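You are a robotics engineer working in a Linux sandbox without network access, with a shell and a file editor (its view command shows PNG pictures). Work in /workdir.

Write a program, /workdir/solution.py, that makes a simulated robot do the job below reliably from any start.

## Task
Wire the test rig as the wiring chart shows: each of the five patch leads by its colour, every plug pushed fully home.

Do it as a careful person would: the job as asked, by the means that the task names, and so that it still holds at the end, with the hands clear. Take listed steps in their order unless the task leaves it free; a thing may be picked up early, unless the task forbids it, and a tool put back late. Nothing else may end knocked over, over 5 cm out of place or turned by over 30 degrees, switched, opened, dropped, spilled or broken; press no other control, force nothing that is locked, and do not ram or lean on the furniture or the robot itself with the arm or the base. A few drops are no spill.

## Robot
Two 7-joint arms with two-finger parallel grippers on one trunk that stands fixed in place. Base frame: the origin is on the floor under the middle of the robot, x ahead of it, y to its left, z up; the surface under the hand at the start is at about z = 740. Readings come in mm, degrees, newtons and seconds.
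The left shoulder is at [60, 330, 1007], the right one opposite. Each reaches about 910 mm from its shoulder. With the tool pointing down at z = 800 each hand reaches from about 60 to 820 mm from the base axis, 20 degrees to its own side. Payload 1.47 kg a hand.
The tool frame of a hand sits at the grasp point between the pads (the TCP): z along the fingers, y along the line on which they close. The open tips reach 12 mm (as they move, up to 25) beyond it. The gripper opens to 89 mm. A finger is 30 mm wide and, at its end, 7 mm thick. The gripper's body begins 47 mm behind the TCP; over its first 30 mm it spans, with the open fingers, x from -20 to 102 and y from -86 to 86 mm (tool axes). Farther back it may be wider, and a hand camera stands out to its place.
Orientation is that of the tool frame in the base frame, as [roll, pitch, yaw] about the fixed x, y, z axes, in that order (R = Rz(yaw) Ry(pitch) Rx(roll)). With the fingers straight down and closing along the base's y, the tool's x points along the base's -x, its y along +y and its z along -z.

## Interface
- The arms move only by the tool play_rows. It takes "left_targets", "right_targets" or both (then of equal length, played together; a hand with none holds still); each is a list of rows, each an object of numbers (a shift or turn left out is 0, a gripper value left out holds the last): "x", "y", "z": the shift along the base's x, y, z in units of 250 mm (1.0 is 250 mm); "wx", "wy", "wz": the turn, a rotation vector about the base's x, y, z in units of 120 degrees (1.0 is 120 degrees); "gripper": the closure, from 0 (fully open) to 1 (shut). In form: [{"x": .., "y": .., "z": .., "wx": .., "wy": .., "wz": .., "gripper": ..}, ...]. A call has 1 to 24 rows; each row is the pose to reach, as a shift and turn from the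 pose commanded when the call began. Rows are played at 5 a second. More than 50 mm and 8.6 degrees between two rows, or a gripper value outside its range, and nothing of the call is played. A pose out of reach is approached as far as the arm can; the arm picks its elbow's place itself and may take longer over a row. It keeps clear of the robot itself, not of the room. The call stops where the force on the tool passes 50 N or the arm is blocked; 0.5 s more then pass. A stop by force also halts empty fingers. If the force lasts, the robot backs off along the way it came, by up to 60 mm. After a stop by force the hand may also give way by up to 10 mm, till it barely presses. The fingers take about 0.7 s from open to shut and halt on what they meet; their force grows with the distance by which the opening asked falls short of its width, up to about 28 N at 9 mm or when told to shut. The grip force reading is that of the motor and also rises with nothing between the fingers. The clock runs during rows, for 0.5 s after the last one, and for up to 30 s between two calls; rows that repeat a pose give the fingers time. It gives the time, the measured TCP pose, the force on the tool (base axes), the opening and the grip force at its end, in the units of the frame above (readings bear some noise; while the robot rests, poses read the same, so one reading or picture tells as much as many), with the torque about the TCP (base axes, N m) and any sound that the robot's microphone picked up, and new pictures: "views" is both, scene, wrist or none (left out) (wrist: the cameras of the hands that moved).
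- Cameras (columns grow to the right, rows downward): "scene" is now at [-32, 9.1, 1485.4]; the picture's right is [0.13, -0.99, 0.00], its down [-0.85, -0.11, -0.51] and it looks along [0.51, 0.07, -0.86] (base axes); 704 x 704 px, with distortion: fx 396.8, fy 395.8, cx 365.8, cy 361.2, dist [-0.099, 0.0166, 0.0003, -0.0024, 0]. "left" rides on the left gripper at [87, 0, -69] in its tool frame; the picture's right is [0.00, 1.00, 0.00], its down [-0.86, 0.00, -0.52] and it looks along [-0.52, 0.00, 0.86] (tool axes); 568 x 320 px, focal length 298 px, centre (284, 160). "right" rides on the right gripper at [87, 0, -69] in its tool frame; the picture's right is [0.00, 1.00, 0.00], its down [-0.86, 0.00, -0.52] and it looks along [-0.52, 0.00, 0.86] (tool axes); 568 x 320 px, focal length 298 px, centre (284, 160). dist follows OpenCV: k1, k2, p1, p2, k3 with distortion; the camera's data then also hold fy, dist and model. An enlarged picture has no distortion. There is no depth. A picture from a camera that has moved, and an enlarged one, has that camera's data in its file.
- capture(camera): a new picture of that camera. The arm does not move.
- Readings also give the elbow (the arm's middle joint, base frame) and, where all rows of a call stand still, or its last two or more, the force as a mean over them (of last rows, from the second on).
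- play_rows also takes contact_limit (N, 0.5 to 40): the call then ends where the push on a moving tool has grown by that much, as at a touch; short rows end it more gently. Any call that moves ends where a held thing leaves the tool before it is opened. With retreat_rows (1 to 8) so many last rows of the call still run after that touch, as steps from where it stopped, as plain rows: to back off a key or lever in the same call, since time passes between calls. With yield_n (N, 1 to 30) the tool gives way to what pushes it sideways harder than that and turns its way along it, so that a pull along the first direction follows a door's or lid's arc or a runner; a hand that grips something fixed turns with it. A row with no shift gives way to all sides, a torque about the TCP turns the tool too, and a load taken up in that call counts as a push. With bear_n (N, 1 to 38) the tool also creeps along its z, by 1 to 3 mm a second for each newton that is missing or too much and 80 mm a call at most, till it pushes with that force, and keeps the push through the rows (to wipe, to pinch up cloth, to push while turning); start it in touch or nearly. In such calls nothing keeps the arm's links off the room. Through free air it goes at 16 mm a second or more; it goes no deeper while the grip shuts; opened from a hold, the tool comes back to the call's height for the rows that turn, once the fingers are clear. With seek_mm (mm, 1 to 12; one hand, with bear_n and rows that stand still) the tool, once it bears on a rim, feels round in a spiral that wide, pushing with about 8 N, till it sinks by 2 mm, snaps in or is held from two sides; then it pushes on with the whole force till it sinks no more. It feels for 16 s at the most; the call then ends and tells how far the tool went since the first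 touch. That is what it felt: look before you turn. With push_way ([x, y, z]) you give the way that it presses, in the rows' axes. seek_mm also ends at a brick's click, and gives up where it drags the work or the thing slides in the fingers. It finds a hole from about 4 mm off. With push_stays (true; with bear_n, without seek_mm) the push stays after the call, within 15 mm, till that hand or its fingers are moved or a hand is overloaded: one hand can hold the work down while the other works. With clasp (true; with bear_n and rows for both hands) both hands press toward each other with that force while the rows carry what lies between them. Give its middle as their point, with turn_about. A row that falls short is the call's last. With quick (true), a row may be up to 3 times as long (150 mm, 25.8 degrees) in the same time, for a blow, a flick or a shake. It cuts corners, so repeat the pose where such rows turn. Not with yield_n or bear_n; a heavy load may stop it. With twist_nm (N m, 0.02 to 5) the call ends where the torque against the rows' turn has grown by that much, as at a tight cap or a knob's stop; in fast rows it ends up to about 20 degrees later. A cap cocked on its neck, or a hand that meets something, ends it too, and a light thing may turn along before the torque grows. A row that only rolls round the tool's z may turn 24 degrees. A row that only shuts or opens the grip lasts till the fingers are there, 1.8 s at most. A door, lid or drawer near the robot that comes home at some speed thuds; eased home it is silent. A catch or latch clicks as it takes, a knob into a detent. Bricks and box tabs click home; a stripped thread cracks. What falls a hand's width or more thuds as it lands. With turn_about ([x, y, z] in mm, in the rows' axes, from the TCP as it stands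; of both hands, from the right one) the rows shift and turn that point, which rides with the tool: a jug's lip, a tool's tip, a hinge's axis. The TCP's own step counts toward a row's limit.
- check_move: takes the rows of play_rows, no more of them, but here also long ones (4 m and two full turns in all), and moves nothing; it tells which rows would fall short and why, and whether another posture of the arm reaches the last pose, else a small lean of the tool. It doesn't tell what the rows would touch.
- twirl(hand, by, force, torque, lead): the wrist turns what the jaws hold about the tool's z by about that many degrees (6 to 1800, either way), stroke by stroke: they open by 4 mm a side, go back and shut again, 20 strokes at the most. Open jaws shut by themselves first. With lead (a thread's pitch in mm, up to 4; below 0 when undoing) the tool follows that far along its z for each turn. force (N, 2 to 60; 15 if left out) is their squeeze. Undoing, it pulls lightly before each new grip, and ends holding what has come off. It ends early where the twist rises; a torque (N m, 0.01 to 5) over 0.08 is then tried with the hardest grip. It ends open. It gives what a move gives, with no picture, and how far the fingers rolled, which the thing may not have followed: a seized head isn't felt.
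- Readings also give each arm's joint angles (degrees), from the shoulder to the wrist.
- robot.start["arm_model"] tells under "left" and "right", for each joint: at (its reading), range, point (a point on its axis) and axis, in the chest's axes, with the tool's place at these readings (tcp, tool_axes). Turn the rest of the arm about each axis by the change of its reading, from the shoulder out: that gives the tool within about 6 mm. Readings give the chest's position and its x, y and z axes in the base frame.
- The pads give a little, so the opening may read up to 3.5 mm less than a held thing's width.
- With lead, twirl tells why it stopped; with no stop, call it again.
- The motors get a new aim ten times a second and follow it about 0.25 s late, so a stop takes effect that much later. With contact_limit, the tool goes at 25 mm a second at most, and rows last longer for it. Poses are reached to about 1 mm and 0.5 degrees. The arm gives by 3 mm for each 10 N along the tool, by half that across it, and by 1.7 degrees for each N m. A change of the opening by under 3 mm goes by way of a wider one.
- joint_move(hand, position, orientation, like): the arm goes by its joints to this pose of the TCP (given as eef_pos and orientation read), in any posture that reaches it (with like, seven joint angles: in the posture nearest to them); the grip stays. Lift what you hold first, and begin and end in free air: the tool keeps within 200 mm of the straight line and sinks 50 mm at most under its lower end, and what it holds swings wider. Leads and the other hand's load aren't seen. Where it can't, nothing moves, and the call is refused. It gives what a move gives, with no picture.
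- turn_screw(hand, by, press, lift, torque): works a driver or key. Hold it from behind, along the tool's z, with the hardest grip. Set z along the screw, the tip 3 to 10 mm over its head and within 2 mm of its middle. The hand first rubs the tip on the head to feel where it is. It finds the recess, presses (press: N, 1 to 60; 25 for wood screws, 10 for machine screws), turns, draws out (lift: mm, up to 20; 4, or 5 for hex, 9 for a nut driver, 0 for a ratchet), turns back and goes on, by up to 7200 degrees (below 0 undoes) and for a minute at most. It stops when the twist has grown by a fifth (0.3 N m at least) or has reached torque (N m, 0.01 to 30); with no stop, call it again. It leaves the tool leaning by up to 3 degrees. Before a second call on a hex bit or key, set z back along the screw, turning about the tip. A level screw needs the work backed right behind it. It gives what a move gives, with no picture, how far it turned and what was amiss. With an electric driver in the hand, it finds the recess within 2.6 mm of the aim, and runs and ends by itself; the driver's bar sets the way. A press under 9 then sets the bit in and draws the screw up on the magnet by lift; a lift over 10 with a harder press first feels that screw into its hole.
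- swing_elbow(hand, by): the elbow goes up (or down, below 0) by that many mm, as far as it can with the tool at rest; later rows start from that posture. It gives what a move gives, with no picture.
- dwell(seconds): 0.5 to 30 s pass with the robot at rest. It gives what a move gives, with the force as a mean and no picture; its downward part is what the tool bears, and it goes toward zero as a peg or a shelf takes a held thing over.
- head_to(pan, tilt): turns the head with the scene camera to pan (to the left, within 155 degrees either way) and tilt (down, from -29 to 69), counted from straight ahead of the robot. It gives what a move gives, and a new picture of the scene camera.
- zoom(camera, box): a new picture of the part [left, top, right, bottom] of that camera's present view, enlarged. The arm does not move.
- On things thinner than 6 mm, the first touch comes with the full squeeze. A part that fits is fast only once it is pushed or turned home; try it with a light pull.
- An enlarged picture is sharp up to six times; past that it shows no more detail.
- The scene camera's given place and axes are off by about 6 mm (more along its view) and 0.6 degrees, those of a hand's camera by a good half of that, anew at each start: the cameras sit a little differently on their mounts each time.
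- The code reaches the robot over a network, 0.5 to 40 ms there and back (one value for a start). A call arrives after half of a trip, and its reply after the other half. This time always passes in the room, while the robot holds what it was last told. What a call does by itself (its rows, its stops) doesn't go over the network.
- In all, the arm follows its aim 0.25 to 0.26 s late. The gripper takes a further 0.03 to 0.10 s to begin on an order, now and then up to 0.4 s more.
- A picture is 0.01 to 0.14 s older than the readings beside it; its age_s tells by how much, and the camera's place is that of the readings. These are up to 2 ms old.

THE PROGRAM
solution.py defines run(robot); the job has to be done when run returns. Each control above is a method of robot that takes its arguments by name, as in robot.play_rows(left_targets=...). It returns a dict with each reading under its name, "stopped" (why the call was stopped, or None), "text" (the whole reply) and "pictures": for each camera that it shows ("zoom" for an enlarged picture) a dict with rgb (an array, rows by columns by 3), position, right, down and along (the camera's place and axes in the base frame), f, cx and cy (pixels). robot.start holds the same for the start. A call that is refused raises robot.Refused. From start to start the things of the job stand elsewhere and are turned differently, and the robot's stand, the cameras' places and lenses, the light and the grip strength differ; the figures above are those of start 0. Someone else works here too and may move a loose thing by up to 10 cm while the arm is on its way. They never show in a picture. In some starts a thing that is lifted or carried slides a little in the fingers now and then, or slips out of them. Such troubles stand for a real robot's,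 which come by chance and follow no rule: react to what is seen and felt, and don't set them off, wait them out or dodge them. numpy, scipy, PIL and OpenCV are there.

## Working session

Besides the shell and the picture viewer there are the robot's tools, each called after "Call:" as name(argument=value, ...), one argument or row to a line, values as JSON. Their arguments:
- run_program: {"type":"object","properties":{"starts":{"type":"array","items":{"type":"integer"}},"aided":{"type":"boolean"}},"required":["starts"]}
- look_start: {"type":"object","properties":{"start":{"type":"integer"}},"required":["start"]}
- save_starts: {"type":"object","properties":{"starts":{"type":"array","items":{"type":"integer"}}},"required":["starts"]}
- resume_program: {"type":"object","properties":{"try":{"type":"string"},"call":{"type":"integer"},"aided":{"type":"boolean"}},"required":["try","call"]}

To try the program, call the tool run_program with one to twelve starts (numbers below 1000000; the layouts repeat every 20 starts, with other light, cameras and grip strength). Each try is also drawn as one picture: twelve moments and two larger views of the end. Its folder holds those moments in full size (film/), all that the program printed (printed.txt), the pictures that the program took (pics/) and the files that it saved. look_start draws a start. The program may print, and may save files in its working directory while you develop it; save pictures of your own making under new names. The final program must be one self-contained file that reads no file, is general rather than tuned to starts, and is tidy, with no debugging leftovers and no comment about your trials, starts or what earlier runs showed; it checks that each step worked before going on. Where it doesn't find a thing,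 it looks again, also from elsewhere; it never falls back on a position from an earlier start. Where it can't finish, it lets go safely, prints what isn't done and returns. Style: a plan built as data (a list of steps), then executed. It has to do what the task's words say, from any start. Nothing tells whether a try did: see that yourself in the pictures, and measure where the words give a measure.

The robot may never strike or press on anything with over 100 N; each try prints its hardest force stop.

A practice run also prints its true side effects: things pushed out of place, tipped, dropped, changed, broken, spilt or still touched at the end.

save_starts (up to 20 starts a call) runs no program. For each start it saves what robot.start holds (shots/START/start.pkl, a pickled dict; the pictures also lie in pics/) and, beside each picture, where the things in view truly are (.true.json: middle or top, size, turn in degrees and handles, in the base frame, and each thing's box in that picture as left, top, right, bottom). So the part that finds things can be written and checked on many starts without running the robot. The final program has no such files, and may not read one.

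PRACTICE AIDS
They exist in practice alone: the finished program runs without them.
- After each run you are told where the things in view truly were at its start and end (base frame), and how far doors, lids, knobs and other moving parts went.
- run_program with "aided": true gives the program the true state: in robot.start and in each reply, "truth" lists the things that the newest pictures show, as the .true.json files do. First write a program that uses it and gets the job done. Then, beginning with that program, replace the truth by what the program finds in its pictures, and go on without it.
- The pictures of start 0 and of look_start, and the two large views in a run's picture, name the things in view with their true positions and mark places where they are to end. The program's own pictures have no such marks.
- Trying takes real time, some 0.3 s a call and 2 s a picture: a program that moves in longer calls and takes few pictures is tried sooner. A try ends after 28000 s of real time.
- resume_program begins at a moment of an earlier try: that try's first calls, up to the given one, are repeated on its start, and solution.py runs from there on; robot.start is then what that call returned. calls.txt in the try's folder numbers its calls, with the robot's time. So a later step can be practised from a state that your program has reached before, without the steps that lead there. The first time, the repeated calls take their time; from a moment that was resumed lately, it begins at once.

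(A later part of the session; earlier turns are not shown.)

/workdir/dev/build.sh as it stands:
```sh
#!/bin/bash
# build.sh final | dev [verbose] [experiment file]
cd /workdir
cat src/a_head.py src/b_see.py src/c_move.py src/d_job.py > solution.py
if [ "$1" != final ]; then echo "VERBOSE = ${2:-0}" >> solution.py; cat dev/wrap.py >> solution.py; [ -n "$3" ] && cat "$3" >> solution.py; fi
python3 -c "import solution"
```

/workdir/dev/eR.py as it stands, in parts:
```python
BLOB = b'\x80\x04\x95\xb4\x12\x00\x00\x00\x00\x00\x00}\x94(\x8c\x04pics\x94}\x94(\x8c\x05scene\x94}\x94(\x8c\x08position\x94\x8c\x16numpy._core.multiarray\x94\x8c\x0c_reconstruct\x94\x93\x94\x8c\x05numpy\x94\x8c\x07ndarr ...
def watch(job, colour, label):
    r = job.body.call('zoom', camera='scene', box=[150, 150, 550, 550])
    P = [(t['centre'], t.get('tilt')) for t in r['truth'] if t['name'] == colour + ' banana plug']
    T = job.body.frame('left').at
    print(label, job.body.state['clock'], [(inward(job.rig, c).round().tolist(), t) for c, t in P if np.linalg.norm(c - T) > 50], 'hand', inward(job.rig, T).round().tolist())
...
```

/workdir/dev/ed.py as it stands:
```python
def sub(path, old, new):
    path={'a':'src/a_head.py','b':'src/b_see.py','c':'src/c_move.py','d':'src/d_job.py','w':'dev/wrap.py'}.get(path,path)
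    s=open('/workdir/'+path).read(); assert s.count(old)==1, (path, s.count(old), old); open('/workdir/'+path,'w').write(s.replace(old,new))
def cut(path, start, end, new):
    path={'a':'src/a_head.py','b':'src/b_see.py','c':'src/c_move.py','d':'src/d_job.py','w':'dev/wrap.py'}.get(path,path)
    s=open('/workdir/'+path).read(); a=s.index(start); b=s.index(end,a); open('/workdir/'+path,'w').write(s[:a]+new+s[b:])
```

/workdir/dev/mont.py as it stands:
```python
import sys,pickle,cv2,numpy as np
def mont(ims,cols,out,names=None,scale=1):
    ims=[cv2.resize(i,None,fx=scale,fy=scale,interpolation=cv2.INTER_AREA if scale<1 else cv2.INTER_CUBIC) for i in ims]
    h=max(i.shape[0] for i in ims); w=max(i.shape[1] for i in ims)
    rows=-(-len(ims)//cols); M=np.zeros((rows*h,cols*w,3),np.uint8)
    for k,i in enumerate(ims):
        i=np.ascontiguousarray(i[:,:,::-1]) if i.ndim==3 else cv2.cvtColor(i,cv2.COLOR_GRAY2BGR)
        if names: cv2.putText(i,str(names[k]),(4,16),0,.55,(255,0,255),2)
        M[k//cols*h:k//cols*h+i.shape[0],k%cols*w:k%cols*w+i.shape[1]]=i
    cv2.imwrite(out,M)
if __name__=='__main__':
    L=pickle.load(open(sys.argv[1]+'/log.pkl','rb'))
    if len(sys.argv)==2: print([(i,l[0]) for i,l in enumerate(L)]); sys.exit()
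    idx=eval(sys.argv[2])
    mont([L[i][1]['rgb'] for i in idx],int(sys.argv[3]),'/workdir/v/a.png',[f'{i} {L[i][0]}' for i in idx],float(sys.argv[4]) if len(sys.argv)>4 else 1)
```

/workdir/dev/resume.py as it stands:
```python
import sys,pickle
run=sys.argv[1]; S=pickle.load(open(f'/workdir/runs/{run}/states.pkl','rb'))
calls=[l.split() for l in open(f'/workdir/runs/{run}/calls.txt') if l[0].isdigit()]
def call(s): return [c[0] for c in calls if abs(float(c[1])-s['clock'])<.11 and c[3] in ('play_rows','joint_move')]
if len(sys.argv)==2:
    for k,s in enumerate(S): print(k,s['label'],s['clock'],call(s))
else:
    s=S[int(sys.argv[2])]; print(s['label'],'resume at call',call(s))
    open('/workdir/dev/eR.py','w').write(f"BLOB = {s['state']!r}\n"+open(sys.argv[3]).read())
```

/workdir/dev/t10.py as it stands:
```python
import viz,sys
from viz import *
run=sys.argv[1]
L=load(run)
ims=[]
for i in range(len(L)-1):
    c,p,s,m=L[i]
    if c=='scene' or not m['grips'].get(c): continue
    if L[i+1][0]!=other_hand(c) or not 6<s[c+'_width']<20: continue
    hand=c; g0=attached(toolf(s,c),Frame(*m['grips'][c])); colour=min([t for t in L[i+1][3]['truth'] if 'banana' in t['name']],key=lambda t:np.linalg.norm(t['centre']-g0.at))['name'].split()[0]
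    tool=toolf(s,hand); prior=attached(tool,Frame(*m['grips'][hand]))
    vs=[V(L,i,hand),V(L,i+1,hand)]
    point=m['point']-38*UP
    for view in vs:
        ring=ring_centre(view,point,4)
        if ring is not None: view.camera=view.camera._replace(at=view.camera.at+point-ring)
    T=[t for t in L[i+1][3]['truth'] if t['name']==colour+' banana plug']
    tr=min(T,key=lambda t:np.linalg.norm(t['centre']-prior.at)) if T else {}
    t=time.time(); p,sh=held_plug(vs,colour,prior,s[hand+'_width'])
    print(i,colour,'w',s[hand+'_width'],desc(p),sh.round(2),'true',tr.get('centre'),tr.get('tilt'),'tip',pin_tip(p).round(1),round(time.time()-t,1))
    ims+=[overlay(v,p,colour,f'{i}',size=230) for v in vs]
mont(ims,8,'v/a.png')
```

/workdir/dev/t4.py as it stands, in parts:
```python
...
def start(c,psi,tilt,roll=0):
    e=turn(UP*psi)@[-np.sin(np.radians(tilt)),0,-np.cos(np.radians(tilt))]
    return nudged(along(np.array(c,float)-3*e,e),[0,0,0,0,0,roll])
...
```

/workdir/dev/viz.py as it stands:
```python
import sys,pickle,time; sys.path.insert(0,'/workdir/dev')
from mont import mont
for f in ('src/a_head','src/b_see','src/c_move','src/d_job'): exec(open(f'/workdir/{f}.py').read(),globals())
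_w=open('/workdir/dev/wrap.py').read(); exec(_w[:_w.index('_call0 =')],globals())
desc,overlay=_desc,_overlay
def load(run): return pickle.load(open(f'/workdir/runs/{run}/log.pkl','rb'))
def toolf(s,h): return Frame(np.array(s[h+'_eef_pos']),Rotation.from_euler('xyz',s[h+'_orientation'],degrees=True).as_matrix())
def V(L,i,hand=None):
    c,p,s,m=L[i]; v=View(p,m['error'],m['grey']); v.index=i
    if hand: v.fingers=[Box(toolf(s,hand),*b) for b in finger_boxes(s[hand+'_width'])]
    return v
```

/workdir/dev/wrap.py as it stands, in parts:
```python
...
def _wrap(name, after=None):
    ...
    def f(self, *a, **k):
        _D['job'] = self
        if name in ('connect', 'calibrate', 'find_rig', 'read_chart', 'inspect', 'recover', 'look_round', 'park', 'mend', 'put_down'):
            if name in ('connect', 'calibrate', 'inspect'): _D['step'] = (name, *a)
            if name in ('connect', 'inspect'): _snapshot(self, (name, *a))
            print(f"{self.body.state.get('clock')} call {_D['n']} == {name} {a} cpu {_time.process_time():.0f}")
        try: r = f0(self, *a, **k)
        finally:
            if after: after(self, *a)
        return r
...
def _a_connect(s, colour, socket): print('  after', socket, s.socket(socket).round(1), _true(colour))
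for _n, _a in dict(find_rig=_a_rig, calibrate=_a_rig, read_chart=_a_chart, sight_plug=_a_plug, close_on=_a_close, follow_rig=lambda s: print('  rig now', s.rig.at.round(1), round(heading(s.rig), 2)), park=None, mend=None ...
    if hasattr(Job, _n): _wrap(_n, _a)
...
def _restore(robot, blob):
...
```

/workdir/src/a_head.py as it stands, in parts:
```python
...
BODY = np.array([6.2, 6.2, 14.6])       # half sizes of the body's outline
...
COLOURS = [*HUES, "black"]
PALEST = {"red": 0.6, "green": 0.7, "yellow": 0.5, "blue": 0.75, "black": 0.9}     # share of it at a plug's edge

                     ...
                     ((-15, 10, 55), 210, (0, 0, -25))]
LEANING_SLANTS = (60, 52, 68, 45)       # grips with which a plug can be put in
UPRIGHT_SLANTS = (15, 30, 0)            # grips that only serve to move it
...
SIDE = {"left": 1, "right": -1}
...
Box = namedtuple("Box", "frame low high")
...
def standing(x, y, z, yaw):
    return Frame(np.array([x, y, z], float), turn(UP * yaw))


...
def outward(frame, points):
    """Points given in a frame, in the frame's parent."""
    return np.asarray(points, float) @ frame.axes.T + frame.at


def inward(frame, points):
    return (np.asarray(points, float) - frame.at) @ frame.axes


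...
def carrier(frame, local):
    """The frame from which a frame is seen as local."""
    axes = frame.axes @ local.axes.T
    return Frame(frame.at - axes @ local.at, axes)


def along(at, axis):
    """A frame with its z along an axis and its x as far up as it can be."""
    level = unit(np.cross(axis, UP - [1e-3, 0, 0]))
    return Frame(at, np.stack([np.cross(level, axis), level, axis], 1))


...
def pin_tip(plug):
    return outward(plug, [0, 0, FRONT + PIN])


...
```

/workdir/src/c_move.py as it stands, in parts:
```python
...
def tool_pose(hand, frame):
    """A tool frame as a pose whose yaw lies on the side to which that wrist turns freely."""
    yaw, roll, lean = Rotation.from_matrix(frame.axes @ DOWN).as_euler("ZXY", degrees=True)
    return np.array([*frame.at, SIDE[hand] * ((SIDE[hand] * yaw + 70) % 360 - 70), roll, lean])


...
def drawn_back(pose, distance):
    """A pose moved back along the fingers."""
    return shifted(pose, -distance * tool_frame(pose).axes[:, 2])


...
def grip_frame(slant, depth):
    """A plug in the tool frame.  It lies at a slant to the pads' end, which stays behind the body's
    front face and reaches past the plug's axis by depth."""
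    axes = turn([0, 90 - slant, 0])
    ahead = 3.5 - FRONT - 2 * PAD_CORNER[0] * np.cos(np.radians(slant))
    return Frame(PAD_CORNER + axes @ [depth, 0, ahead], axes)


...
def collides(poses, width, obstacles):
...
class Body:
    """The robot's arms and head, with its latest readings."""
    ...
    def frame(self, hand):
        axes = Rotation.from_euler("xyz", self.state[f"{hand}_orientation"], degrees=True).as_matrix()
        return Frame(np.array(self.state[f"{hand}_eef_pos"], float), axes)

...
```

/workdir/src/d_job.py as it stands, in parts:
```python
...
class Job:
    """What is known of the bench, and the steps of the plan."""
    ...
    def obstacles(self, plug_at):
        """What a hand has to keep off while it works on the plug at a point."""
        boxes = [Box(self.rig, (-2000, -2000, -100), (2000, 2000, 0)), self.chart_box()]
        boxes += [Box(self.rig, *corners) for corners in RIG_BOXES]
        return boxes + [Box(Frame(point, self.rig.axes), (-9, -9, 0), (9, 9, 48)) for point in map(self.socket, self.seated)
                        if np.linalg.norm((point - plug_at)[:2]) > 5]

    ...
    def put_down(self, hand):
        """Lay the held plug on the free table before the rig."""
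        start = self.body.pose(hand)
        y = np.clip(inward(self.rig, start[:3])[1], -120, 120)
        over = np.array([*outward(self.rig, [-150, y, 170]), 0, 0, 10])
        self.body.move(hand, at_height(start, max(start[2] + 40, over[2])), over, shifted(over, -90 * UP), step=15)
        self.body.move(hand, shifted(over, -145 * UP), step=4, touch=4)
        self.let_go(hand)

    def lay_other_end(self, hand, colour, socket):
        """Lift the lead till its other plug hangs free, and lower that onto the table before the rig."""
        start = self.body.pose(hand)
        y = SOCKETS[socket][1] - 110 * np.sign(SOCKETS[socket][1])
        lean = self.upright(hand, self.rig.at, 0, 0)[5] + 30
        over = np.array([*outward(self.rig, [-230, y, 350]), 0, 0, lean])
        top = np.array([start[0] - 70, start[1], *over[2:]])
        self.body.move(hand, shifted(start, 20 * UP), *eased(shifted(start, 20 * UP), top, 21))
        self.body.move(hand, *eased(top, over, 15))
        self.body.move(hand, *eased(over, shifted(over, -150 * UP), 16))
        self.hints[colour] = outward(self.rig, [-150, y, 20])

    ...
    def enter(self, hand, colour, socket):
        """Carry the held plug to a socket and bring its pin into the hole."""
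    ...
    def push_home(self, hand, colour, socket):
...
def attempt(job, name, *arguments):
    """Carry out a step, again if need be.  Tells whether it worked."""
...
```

View /workdir/v/a.png

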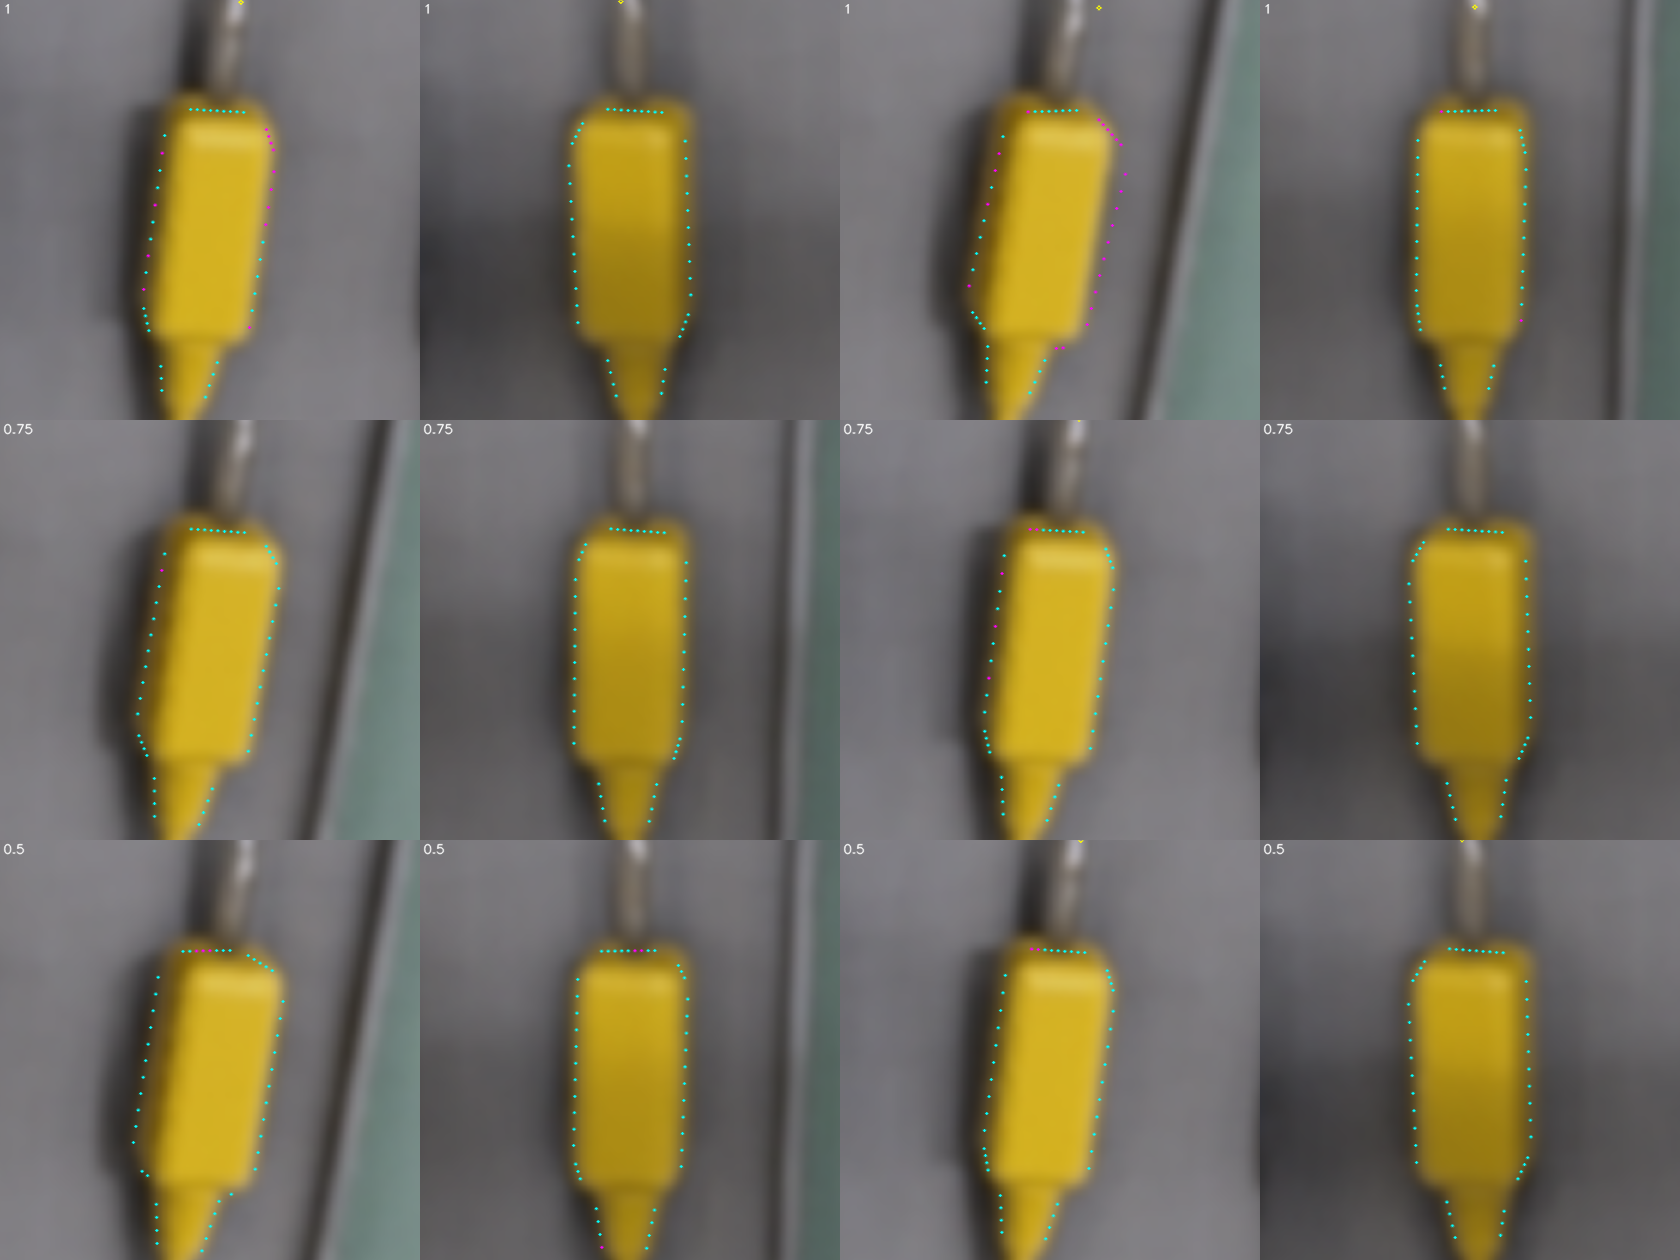

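```bash
cd /workdir/dev; python3 - <<'E'
from ed import *
sub('a','"yellow": 0.5,','"yellow": 0.6,')
sub('w',"'park', 'mend', 'put_down'):","'park', 'examine', 'lay_again', 'put_down'):")
sub('w',"park=None, mend=None,","park=None, examine=None, lay_again=None,")
E
cd ..; python3 dev/t10.py 009_start0 | cut -c1-130 | head -8
cat > dev/e4.py <<'E'
def watch(job, colour, label):
    r = job.body.call('zoom', camera='scene', box=[150, 150, 550, 550])
    P = [(t['centre'], t.get('tilt')) for t in r['truth'] if t['name'] == colour + ' banana plug']
    T = job.body.frame('left').at
    print(label, job.body.state['clock'], [(inward(job.rig, c).round().tolist(), t) for c, t in P if np.linalg.norm(c - T) > 50], 'hand', inward(job.rig, T).round().tolist())
def experiment(robot):
    job = _restore(robot, BLOB); b = job.body
    colour, socket, hand = 'red', 'SUPPLY +', 'left'
    m0 = Body.move
    def m(self, *a, **k):
        r = m0(self, *a, **k); watch(job, colour, 'moved'); return r
    Body.move = m
    job.lay_other_end(hand, colour, socket)
    Body.move = m0
    job.enter(hand, colour, socket)
    job.push_home(hand, colour, socket)
    for step in [('connect', 'red', 'BRIDGE DC +'), ('look_round',), ('connect', 'black', 'SUPPLY -'), ('connect', 'black', 'BRIDGE DC -')]:
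        attempt(job, *step)
E
python3 dev/resume.py 010_start0 0 dev/e4.py; dev/build.sh dev 0 dev/eR.py
```

```text
18 yellow w 12.9 c[461.7, -123.6, 838.6] psi -10 tilt 3.2 roll -10 [0.83 0.91] true [461.0, -124.0, 839.0] 3 tip [ 460.2 -123.3  8
23 yellow w 18.5 c[492.4, -3.2, 841.8] psi -27 tilt 2.2 roll 28 [0.98 0.9 ] true [492.0, -4.0, 842.0] 2 tip [491.4  -2.7 813.9] 1.
25 yellow w 18.5 c[494.4, -3.9, 841.1] psi -174 tilt 2.6 roll -30 [0.97 0.83] true [494.0, -4.0, 841.0] 3 tip [495.6  -3.8 813.2] 
27 yellow w 18.5 c[494.3, -3.4, 841.1] psi 179 tilt 3.7 roll -39 [0.98 0.82] true [494.0, -4.0, 841.0] 4 tip [496.1  -3.5 813.2] 1
29 yellow w 18.5 c[493.1, -3.4, 841.1] psi -179 tilt 4.3 roll -38 [0.94 0.79] true [493.0, -4.0, 840.0] 4 tip [495.2  -3.4 813.2] 
31 yellow w 18.5 c[494.5, -4.4, 841.7] psi -180 tilt 4.0 roll -36 [0.99 0.83] true [494.0, -5.0, 841.0] 4 tip [496.4  -4.4 813.8] 
33 yellow w 18.5 c[491.9, -3.8, 841.1] psi 39 tilt 0.7 roll 4 [0.93 0.79] true [494.0, -4.0, 840.0] 5 tip [491.6  -4.  813.1] 1.7
41 yellow w 13.1 c[494.3, -2.4, 840.1] psi 8 tilt 5.8 roll 9 [0.85 0.91] true [494.0, -3.0, 840.0] 6 tip [491.5  -2.8 812.3] 0.9
('closed', 'left', 'red') resume at call ['41']
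```

Call:
resume_program(
  try="010_start0",
  call=41,
  aided=true,
)

```text
start 0: the program ran to its end; ended at 254 s after 142 calls; force stops 0; side effects: none; picture: runs/012_start0/film.png
truly, at the start (base frame, mm): red patch lead middle [458.0, 471.0, 748.0]; red banana plug middle [352.0, 485.0, 751.0], turned -87.0 degrees; red banana plug middle [354.0, 445.0, 751.0], turned -87.0 degrees; black patch lead middle [462.0, 394.0, 748.0]; black banana plug middle [356.0, 409.0, 751.0], turned -87.0 degrees; black banana plug middle [358.0, 369.0, 751.0], turned -87.0 degrees; green patch lead middle [466.0, 319.0, 748.0]; green banana plug middle [360.0, 333.0, 751.0], turned -87.0 degrees; green banana plug middle [362.0, 293.0, 751.0], turned -87.0 degrees; yellow patch lead middle [424.0, -240.0, 748.0]; yellow banana plug middle [321.0, -213.0, 751.0], turned -94.0 degrees; yellow banana plug middle [319.0, -253.0, 751.0], turned -94.0 degrees; blue patch lead middle [420.0, -316.0, 748.0]; blue banana plug middle [316.0, -289.0, 751.0], turned -94.0 degrees; blue banana plug middle [314.0, -329.0, 751.0], turned -94.0 degrees; test rig middle [470.0, 40.0, 783.0], turned -90.0 degrees
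truly, at the end (base frame, mm): red patch lead middle [450.0, 148.0, 819.0]; red banana plug middle [320.0, 118.0, 747.0], turned 90.0 degrees; red banana plug middle [458.0, 212.0, 827.0], turned -91.0 degrees; black patch lead middle [505.0, 129.0, 881.0]; black banana plug middle [457.0, 88.0, 807.0], turned 180.0 degrees; black banana plug middle [458.0, 164.0, 827.0], turned -90.0 degrees; green patch lead middle [466.0, 319.0, 748.0]; green banana plug middle [360.0, 333.0, 751.0], turned -87.0 degrees; green banana plug middle [362.0, 293.0, 751.0], turned -87.0 degrees; yellow patch lead middle [424.0, -240.0, 748.0]; yellow banana plug middle [321.0, -213.0, 751.0], turned -94.0 degrees; yellow banana plug middle [319.0, -253.0, 751.0], turned -94.0 degrees; blue patch lead middle [420.0, -316.0, 748.0]; blue banana plug middle [316.0, -289.0, 751.0], turned -94.0 degrees; blue banana plug middle [314.0, -329.0, 751.0], turned -94.0 degrees; test rig middle [470.0, 40.0, 783.0], turned -90.0 degrees
l 68 == recover () cpu 15
162.6 call 68 == put_down ('left',) cpu 15
    170.1 l n14 [319.9, 116.2, 773.0, 0.1, 0.0, 9.9] F [0.0, 0.6, 1.9] w 12.7 27.2 q [102, 8, -64, 149, 23, 38, -161] el 1294 stopped in row 14 (left hand): touch
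174.8 call 74 == park ('left',) cpu 15
178.3 call 76 == look_round () cpu 15
  rig now [470.4  39.9 740.3] -0.07
180.6 call 80 == connect ('black', 'SUPPLY -') cpu 15
  stereo #20 black [356.0, 407.0, 752.0] true [([356.0, 409.0, 751.0], -87.0, 90), ([358.0, 369.0, 751.0], -87.0, 90)]
     found c[358.5, 369.2, 750.3] psi 3 tilt 91.8 roll -1 [0.89, 0.83] clutter 0.015
     found c[356.6, 409.3, 750.7] psi 3 tilt 92.0 roll -0 [0.82, 0.85] clutter 0.019
  refit #22 c[357.9, 369.3, 750.9] psi 3 tilt 91.8 roll -1 [0.93] true [([358.0, 369.0, 751.0], -87.0, 90)]
  closed left pose [379.0, 370.0, 773.0, 3.0, -0.0, 47.0] nominal [-3.9  0.  27.9] held [-4.3  0.  28.2] w 13.3 true [([358.0, 369.0, 752.0], -87.0, 90)]
  grip #23 c[458.6, 163.7, 862.2] psi -172 tilt 1.1 roll 9 [0.93 0.85] true [([458.0, 163.0, 862.0], -90.0, 1)] held [-4.4 -0.  27.6] slant 46.1 anchors [[-0.2, 0.1, 0.0], [0.3, 0.8, -0.0]]
   settled 4 [-0.4 -0.6  0.3]
   probe False [ 0.1 -0.1 -9.5]
    220.6 l n8 [436.5, 163.5, 846.3, 0.2, 0.0, -45.1] F [-6.9, 2.48, 15.23] w 13.2 28.4 q [17, -7, 8, 154, -117, 19, -43] el 1305 heard: snap
  after SUPPLY - [458.5 163.9 815.3] [([350.0, 97.0, 758.0], 141.0, 52), ([458.0, 164.0, 827.0], -90.0, 1)]
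223.7 call 105 == connect ('black', 'BRIDGE DC -') cpu 20
  stereo #25 black [320.0, 54.0, 760.0] true [([350.0, 97.0, 758.0], 141.0, 52), ([458.0, 164.0, 827.0], -90.0, 1)]
     found c[350.1, 97.7, 757.2] psi 12 tilt 51.0 roll 33 [0.95, 0.92] clutter 0.089
  refit #27 c[350.1, 98.1, 757.0] psi 10 tilt 50.4 roll 22 [0.85] true [([350.0, 97.0, 758.0], 141.0, 52)]
  closed left pose [354.0, 102.0, 784.0, 3.0, -8.0, 20.0] nominal [-6.5  0.  24.3] held [-5.8  0.  24.4] w 12.9 true [([347.0, 97.0, 759.0], 172.0, 52)]
  grip #28 c[454.9, 88.1, 840.2] psi -2 tilt 0.6 roll -2 [0.95 0.98] true [([455.0, 88.0, 840.0], 179.0, 2)] held [-2.3  0.3 23.5] slant 59.7 anchors [[0.2, -0.2, 0.0], [0.2, 0.5, 0.0]]
   settled 2 [-0.2 -0.6 -0.5]
   probe False [ 0.4  0.4 -8.5]
    250.6 l n8 [443.3, 87.6, 827.9, 0.1, 0.1, -31.0] F [-4.11, 4.73, 15.11] w 12.9 27.5 q [87, 6, -55, 145, -68, 13, -83] el 1296 heard: snap
  after BRIDGE DC - [457.4  87.9 795.3] [([457.0, 88.0, 807.0], 180.0, 1), ([458.0, 164.0, 827.0], -90.0, 1)]
calls 124 pictures 30 cpu 24
```

```bash
cd /workdir; head -60 runs/012_start0/printed.txt | cut -c1-260; ls runs/012_start0
```

```text
moved 59.0 [([-123.0, 437.0, 74.0], 15)] hand [-164.0, 406.0, 349.0]
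moved 62.7 [([-134.0, 93.0, 73.0], 6)] hand [-230.0, 62.0, 352.0]
moved 66.5 [([-121.0, 81.0, 20.0], 46)] hand [-230.0, 62.0, 199.0]
  grip #0 c[460.1, 212.2, 861.0] psi 3 tilt 6.7 roll 3 [0.95 0.92] true [([459.0, 212.0, 861.0], -90.0, 7)] held [-9.8  0.2 27.1] slant 53.2 anchors [[0.0, 0.2, -0.0], [0.5, 0.8, 0.0]]
   settled 2 [-0.2  0.5 -0.1]
   probe False [-0.  -0.3 -7.1]
    77.5 l n8 [434.6, 211.5, 845.5, -0.1, 0.3, -38.0] F [-4.82, 2.28, 14.84] w 13.0 28.5 q [23, -10, -10, 156, -111, 10, -60] el 1304 heard: snap
81.0 call 16 == connect ('red', 'BRIDGE DC +') cpu 3
  stereo #2 red [320.0, 102.0, 760.0] true [([359.0, 121.0, 751.0], 93.0, 79), ([458.0, 212.0, 827.0], -90.0, 0)]
     found c[360.2, 121.0, 750.4] psi -2 tilt 79.3 roll -26 [0.89, 0.89] clutter 0.02
  refit #4 c[359.7, 121.2, 750.5] psi -2 tilt 78.8 roll -31 [0.91] true [([359.0, 121.0, 751.0], 93.0, 79)]
  closed left pose [368.0, 113.0, 775.0, 2.0, 20.0, 3.0] nominal [ 3.2  0.  25.8] held [ 2.  -0.  24.7] w 13.1 true [([359.0, 121.0, 751.0], 92.0, 78)]
  after BRIDGE DC + [492.4  87.9 795.3] [([359.0, 121.0, 751.0], 92.0, 78), ([458.0, 212.0, 827.0], -90.0, 0)]
connect red BRIDGE DC +: the red plug has to be laid down afresh
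95.2 call 25 == recover () cpu 6
95.2 call 25 == put_down ('left',) cpu 6
    103.2 l n14 [320.4, 112.7, 771.3, -0.1, 0.0, 9.8] F [0.2, 0.5, 2.1] w 13.1 27.9 q [61, 4, -24, 149, 13, 36, -154] el 1294 stopped in row 14 (left hand): touch
108.1 call 31 == park ('left',) cpu 6
113.1 call 33 == connect ('red', 'BRIDGE DC +') cpu 6
113.1 call 33 == look_round () cpu 6
  rig now [470.4  39.9 740.3] -0.07
  stereo #8 red [319.0, 112.0, 752.0] true [([317.0, 113.0, 747.0], 93.0, 86), ([458.0, 212.0, 827.0], -90.0, 0)]
     found c[318.6, 113.2, 745.4] psi 3 tilt 85.7 roll -1 [0.89, 0.84] clutter 0.021
  refit #10 c[317.4, 113.6, 745.2] psi 3 tilt 85.9 roll -3 [0.88] true [([317.0, 113.0, 747.0], 93.0, 86)]
  closed left pose [329.0, 114.0, 768.0, 3.0, -0.0, 11.0] nominal [ 3.7  0.  23.9] held [ 3.7 -0.  23.7] w 13.0 true [([317.0, 114.0, 747.0], 93.0, 86)]
  after BRIDGE DC + [492.4  87.9 795.3] [([317.0, 114.0, 747.0], 93.0, 86), ([458.0, 212.0, 827.0], -90.0, 0)]
connect red BRIDGE DC +: the red plug has to be laid down afresh
130.2 call 47 == recover () cpu 10
130.2 call 47 == put_down ('left',) cpu 10
    137.7 l n14 [320.1, 114.6, 768.3, 0.1, 0.1, 9.8] F [0.3, 0.5, 1.6] w 13.0 28.1 q [104, 12, -65, 148, 28, 38, -164] el 1290 stopped in row 14 (left hand): touch
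142.3 call 53 == park ('left',) cpu 11
146.2 call 55 == connect ('red', 'BRIDGE DC +') cpu 11
146.2 call 55 == look_round () cpu 11
  rig now [470.4  39.9 740.3] -0.07
  stereo #14 red [316.0, 116.0, 752.0] true [([314.0, 115.0, 747.0], 92.0, 86), ([458.0, 212.0, 827.0], -90.0, 0)]
     found c[314.8, 115.3, 748.5] psi 2 tilt 93.0 roll -7 [0.8, 0.87] clutter 0.02
  refit #16 c[314.8, 115.7, 748.6] psi 2 tilt 92.7 roll -5 [0.94] true [([314.0, 115.0, 747.0], 92.0, 86)]
  closed left pose [329.0, 116.0, 770.0, 2.0, -0.0, 18.0] nominal [ 3.7  0.  23.9] held [ 4.9 -0.  22.9] w 13.2 true [([314.0, 116.0, 747.0], 92.0, 87)]
  after BRIDGE DC + [492.4  87.9 795.3] [([314.0, 116.0, 747.0], 92.0, 87), ([458.0, 212.0, 827.0], -90.0, 0)]
connect red BRIDGE DC +: the red plug has to be laid down afresh
162.6 call 68 == recover () cpu 15
162.6 call 68 == put_down ('left',) cpu 15
    170.1 l n14 [319.9, 116.2, 773.0, 0.1, 0.0, 9.9] F [0.0, 0.6, 1.9] w 12.7 27.2 q [102, 8, -64, 149, 23, 38, -161] el 1294 stopped in row 14 (left hand): touch
174.8 call 74 == park ('left',) cpu 15
178.3 call 76 == look_round () cpu 15
  rig now [470.4  39.9 740.3] -0.07
180.6 call 80 == connect ('black', 'SUPPLY -') cpu 15
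  stereo #20 black [356.0, 407.0, 752.0] true [([356.0, 409.0, 751.0], -87.0, 90), ([358.0, 369.0, 751.0], -87.0, 90)]
     found c[358.5, 369.2, 750.3] psi 3 tilt 91.8 roll -1 [0.89, 0.83] clutter 0.015
     found c[356.6, 409.3, 750.7] psi 3 tilt 92.0 roll -0 [0.82, 0.85] clutter 0.019
  refit #22 c[357.9, 369.3, 750.9] psi 3 tilt 91.8 roll -1 [0.93] true [([358.0, 369.0, 751.0], -87.0, 90)]
  closed left pose [379.0, 370.0, 773.0, 3.0, -0.0, 47.0] nominal [-3.9  0.  27.9] held [-4.3  0.  28.2] w 13.3 true [([358.0, 369.0, 752.0], -87.0, 90)]
  grip #23 c[458.6, 163.7, 862.2] psi -172 tilt 1.1 roll 9 [0.93 0.85] true [([458.0, 163.0, 862.0], -90.0, 1)] held [-4.4 -0.  27.6] slant 46.1 anchors [[-0.2, 0.1, 0.0], [0.3, 0.8, -0.0]]
   settled 4 [-0.4 -0.6  0.3]
   probe False [ 0.1 -0.1 -9.5]
    220.6 l n8 [436.5, 163.5, 846.3, 0.2, 0.0, -45.1] F [-6.9, 2.48, 15.23] w 13.2 28.4 q [17, -7, 8, 154, -117, 19, -43] el 1305 heard: snap
  after SUPPLY - [458.5 163.9 815.3] [([350.0, 97.0, 758.0], 141.0, 52), ([458.0, 164.0, 827.0], -90.0, 1)]
223.7 call 105 == connect ('black', 'BRIDGE DC -') cpu 20
  stereo #25 black [320.0, 54.0, 760.0] true [([350.0, 97.0, 758.0], 141.0, 52), ([458.0, 164.0, 827.0], -90.0, 1)]
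     found c[350.1, 97.7, 757.2] psi 12 tilt 51.0 roll 33 [0.95, 0.92] clutter 0.089
calls.txt
film
film.png
fits0.png
log.pkl
pics
printed.txt
solution.py
states.pkl
```

View /workdir/runs/012_start0/fits0.png

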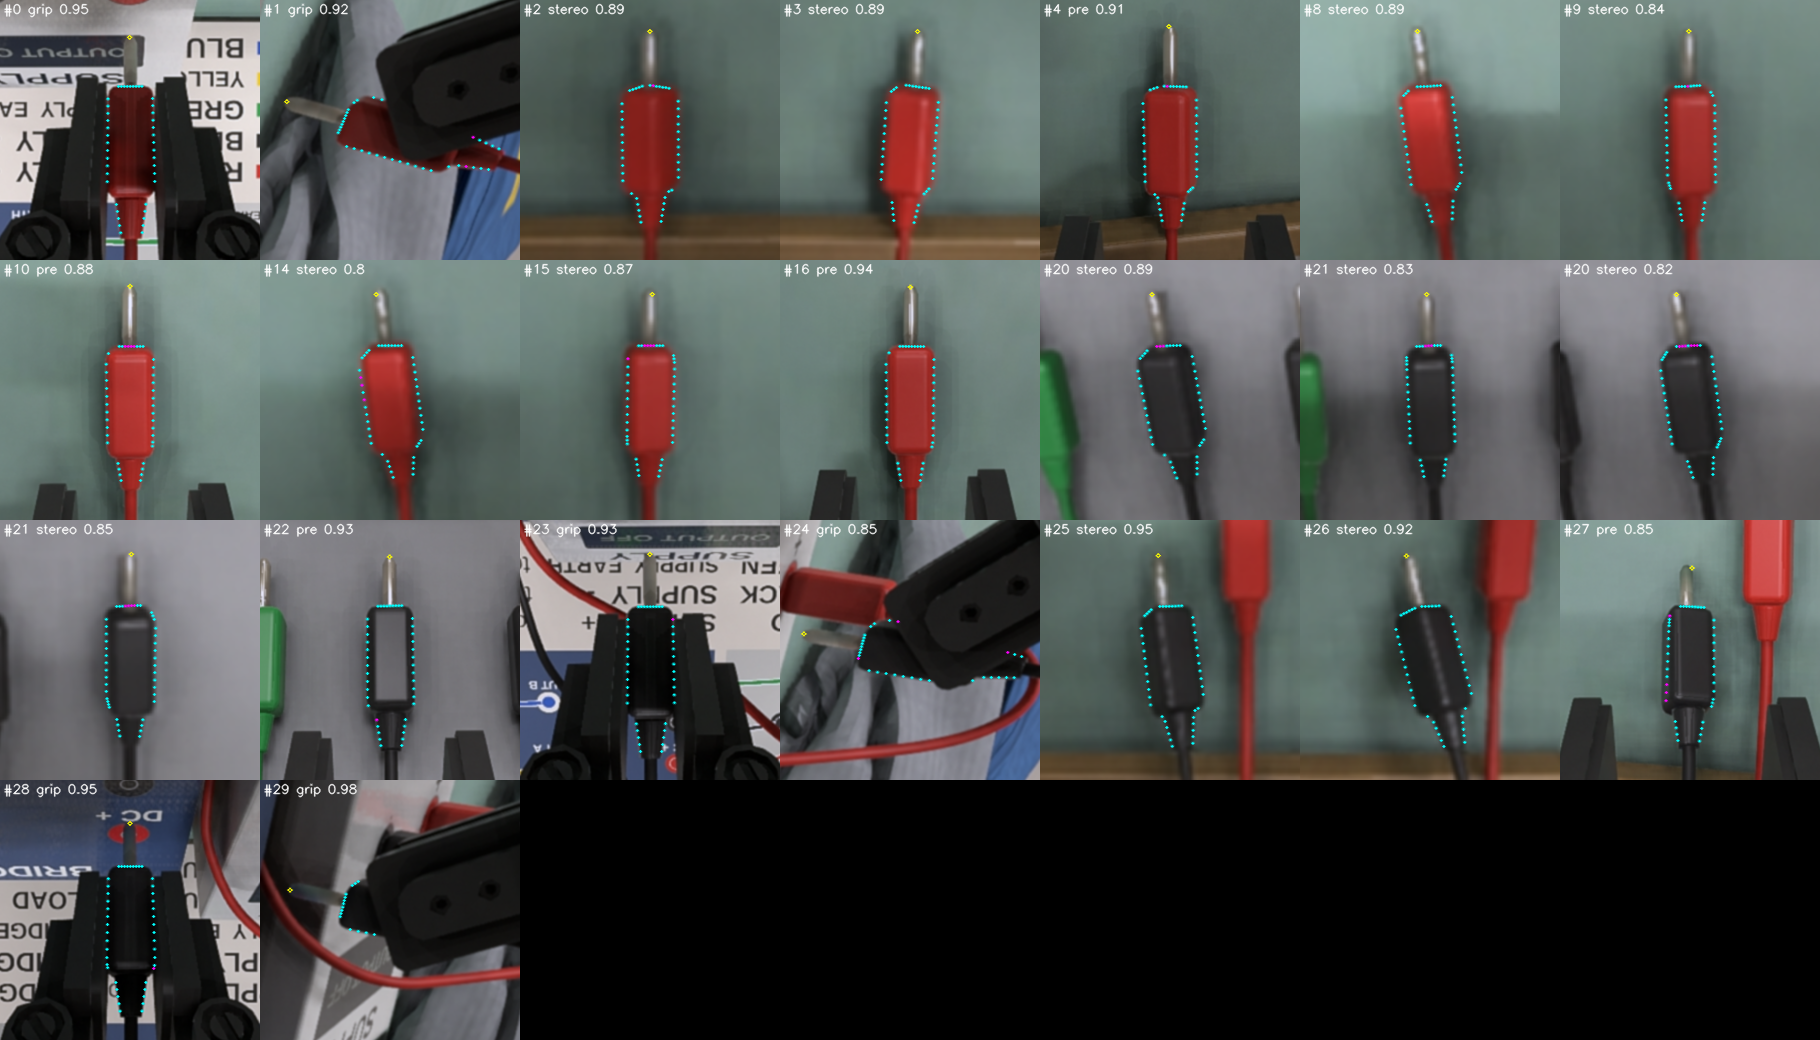

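```bash
cd /workdir; cat > dev/t13.py <<'E'
import viz
from viz import *
class B: pass
job=Job.__new__(Job); job.rig=standing(470,40,740,0); job.chart=standing(660,40,740,0); job.seated={'SUPPLY +':'red'}
names=['table','chart','board','supply','bridge','load','res','plug','ground']
for y in (74,150,0):
  for tilt in (86,70,55):
    for x in (-100,-115,-130,-150,-170,-190):
        ax=np.array([-np.sin(np.radians(tilt)),0,-np.cos(np.radians(tilt))])
        z=max(6.4*np.sin(np.radians(tilt))+15*np.cos(np.radians(tilt)),31*np.cos(np.radians(tilt))+2)
        plug=along(outward(job.rig,[x,y,z]),ax)
        lowest = min(pin_tip(plug)[2] - 1, plug.at[2] - np.abs(plug.axes[2]) @ BODY)
        ground = Box(standing(*plug.at[:2], min(lowest, plug.at[2] - 6.5), 0), (-60, -60, -20), (60, 60, 0))
        obs=job.obstacles(plug.at)+[ground]
        out=[]
        for slant in (60,52,45):
            for depth in (8,4):
                g=grip_frame(slant,depth); pose=tool_pose('left',carrier(plug,g))
                hit=[n[:3] for n,o in zip(names,obs) if collides([drawn_back(pose,d) for d in (0,25,50)],22,[o])]
                out.append(f"{slant}/{depth}:{'+'.join(hit) or 'ok'}")
        print(y,tilt,x,' '.join(f'{o:16}' for o in out))
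E
python3 dev/t13.py
```

```text
74 86 -100 60/8:tab+boa+sup+bri+gro 60/4:sup+bri     52/8:tab+boa+sup+bri+gro 52/4:sup+bri     45/8:sup+bri+gro 45/4:sup+bri    
74 86 -115 60/8:tab+sup+bri+gro 60/4:sup+bri     52/8:tab+sup+bri+gro 52/4:sup+bri     45/8:sup+bri+gro 45/4:sup+bri    
74 86 -130 60/8:tab+sup+bri+gro 60/4:sup+bri     52/8:tab+sup+bri+gro 52/4:sup+bri     45/8:sup+bri+gro 45/4:sup+bri    
74 86 -150 60/8:tab+sup+bri+gro 60/4:sup+bri     52/8:tab+sup+bri+gro 52/4:sup+bri     45/8:sup+gro     45/4:sup        
74 86 -170 60/8:tab+sup+bri+gro 60/4:sup+bri     52/8:tab+sup+gro 52/4:sup         45/8:sup+gro     45/4:sup        
74 86 -190 60/8:tab+sup+bri+gro 60/4:sup+bri     52/8:tab+sup+gro 52/4:ok          45/8:gro         45/4:ok         
74 70 -100 60/8:sup+bri     60/4:sup+bri     52/8:sup+bri     52/4:sup+bri     45/8:sup+bri     45/4:sup+bri    
74 70 -115 60/8:sup+bri     60/4:sup+bri     52/8:sup         52/4:sup         45/8:sup         45/4:sup        
74 70 -130 60/8:sup+bri     60/4:sup         52/8:sup         52/4:sup         45/8:ok          45/4:ok         
74 70 -150 60/8:ok          60/4:ok          52/8:ok          52/4:ok          45/8:ok          45/4:ok         
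74 70 -170 60/8:ok          60/4:ok          52/8:ok          52/4:ok          45/8:ok          45/4:ok         
74 70 -190 60/8:ok          60/4:ok          52/8:ok          52/4:ok          45/8:ok          45/4:ok         
74 55 -100 60/8:sup         60/4:sup         52/8:sup         52/4:ok          45/8:ok          45/4:ok         
74 55 -115 60/8:sup         60/4:ok          52/8:ok          52/4:ok          45/8:ok          45/4:ok         
74 55 -130 60/8:ok          60/4:ok          52/8:ok          52/4:ok          45/8:ok          45/4:ok         
74 55 -150 60/8:ok          60/4:ok          52/8:ok          52/4:ok          45/8:ok          45/4:ok         
74 55 -170 60/8:ok          60/4:ok          52/8:ok          52/4:ok          45/8:ok          45/4:ok         
74 55 -190 60/8:ok          60/4:ok          52/8:ok          52/4:ok          45/8:ok          45/4:ok         
150 86 -100 60/8:tab+boa+sup+plu+gro 60/4:sup+plu     52/8:tab+boa+sup+plu+gro 52/4:sup+plu     45/8:sup+plu+gro 45/4:sup+plu    
150 86 -115 60/8:tab+sup+plu+gro 60/4:sup+plu     52/8:tab+sup+plu+gro 52/4:sup+plu     45/8:sup+plu+gro 45/4:sup+plu    
150 86 -130 60/8:tab+sup+plu+gro 60/4:sup+plu     52/8:tab+sup+plu+gro 52/4:sup+plu     45/8:sup+plu+gro 45/4:sup+plu    
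150 86 -150 60/8:tab+sup+plu+gro 60/4:sup+plu     52/8:tab+sup+plu+gro 52/4:sup+plu     45/8:sup+plu+gro 45/4:sup+plu    
150 86 -170 60/8:tab+sup+plu+gro 60/4:sup+plu     52/8:tab+sup+plu+gro 52/4:sup+plu     45/8:sup+plu+gro 45/4:sup+plu    
150 86 -190 60/8:tab+sup+plu+gro 60/4:sup+plu     52/8:tab+sup+plu+gro 52/4:plu         45/8:plu+gro     45/4:ok         
150 70 -100 60/8:sup+plu     60/4:sup+plu     52/8:sup+plu     52/4:sup+plu     45/8:sup+plu     45/4:sup+plu    
150 70 -115 60/8:sup+plu     60/4:sup+plu     52/8:sup+plu     52/4:sup+plu     45/8:sup         45/4:sup        
150 70 -130 60/8:sup+plu     60/4:sup+plu     52/8:sup+plu     52/4:sup         45/8:ok          45/4:ok         
150 70 -150 60/8:plu         60/4:plu         52/8:ok          52/4:ok          45/8:ok          45/4:ok         
150 70 -170 60/8:plu         60/4:ok          52/8:ok          52/4:ok          45/8:ok          45/4:ok         
150 70 -190 60/8:ok          60/4:ok          52/8:ok          52/4:ok          45/8:ok          45/4:ok         
150 55 -100 60/8:sup+plu     60/4:sup+plu     52/8:sup         52/4:ok          45/8:ok          45/4:ok         
150 55 -115 60/8:sup         60/4:ok          52/8:ok          52/4:ok          45/8:ok          45/4:ok         
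150 55 -130 60/8:ok          60/4:ok          52/8:ok          52/4:ok          45/8:ok          45/4:ok         
150 55 -150 60/8:ok          60/4:ok          52/8:ok          52/4:ok          45/8:ok          45/4:ok         
150 55 -170 60/8:ok          60/4:ok          52/8:ok          52/4:ok          45/8:ok          45/4:ok         
150 55 -190 60/8:ok          60/4:ok          52/8:ok          52/4:ok          45/8:ok          45/4:ok         
0 86 -100 60/8:tab+boa+bri+gro 60/4:bri         52/8:tab+boa+bri+gro 52/4:bri         45/8:bri+gro     45/4:bri        
0 86 -115 60/8:tab+bri+gro 60/4:bri         52/8:tab+bri+gro 52/4:bri         45/8:bri+gro     45/4:bri        
0 86 -130 60/8:tab+bri+gro 60/4:bri         52/8:tab+bri+gro 52/4:bri         45/8:bri+gro     45/4:bri        
0 86 -150 60/8:tab+bri+gro 60/4:bri         52/8:tab+bri+gro 52/4:bri         45/8:gro         45/4:ok         
0 86 -170 60/8:tab+bri+gro 60/4:bri         52/8:tab+gro     52/4:ok          45/8:gro         45/4:ok         
0 86 -190 60/8:tab+bri+gro 60/4:bri         52/8:tab+gro     52/4:ok          45/8:gro         45/4:ok         
0 70 -100 60/8:bri         60/4:bri         52/8:bri         52/4:bri         45/8:bri         45/4:bri        
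0 70 -115 60/8:bri         60/4:bri         52/8:ok          52/4:ok          45/8:ok          45/4:ok         
0 70 -130 60/8:bri         60/4:ok          52/8:ok          52/4:ok          45/8:ok          45/4:ok         
0 70 -150 60/8:ok          60/4:ok          52/8:ok          52/4:ok          45/8:ok          45/4:ok         
0 70 -170 60/8:ok          60/4:ok          52/8:ok          52/4:ok          45/8:ok          45/4:ok         
0 70 -190 60/8:ok          60/4:ok          52/8:ok          52/4:ok          45/8:ok          45/4:ok         
0 55 -100 60/8:ok          60/4:ok          52/8:ok          52/4:ok          45/8:ok          45/4:ok         
0 55 -115 60/8:ok          60/4:ok          52/8:ok          52/4:ok          45/8:ok          45/4:ok         
0 55 -130 60/8:ok          60/4:ok          52/8:ok          52/4:ok          45/8:ok          45/4:ok         
0 55 -150 60/8:ok          60/4:ok          52/8:ok          52/4:ok          45/8:ok          45/4:ok         
0 55 -170 60/8:ok          60/4:ok          52/8:ok          52/4:ok          45/8:ok          45/4:ok         
0 55 -190 60/8:ok          60/4:ok          52/8:ok          52/4:ok          45/8:ok          45/4:ok         
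```

```bash
cd /workdir/dev; python3 - <<'E'
from ed import *
sub('a','LEANING_SLANTS = (60, 52, 68, 45)  ','LEANING_SLANTS = (60, 52, 68, 45, 36)')
sub('d',"""        y = np.clip(inward(self.rig, start[:3])[1], -120, 120)
        over = np.array([*outward(self.rig, [-150, y, 170]), 0, 0, 10])""","""        y = np.clip(inward(self.rig, start[:3])[1], -60, 60)
        over = np.array([*outward(self.rig, [-190, y, 170]), 0, 0, 10])""")
sub('d',"""        over = np.array([*outward(self.rig, [-230, y, 350]), 0, 0, lean])
        top = np.array([start[0] - 70, start[1], *over[2:]])
""","""        over = np.array([*outward(self.rig, [-225, y - 65 * SIDE[hand], 350]), 55 * SIDE[hand], 0, lean])
        top = np.array([start[0] - 70, start[1], over[2], 0, 0, lean])
""")
sub('d',"self.hints[colour] = outward(self.rig, [-150, y, 20])","self.hints[colour] = outward(self.rig, [-160, y, 20])")
E
cd ..; python3 - <<'E'
s=open('dev/e4.py').read().replace("('connect', 'black', 'BRIDGE DC -')]","('connect', 'black', 'BRIDGE DC -'), ('connect', 'green', 'SUPPLY EARTH'), ('connect', 'green', 'BRIDGE EARTH')]")
open('dev/e4.py','w').write(s)
E
python3 dev/resume.py 010_start0 0 dev/e4.py; dev/build.sh dev 0 dev/eR.py
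```

```text
('closed', 'left', 'red') resume at call ['41']
```

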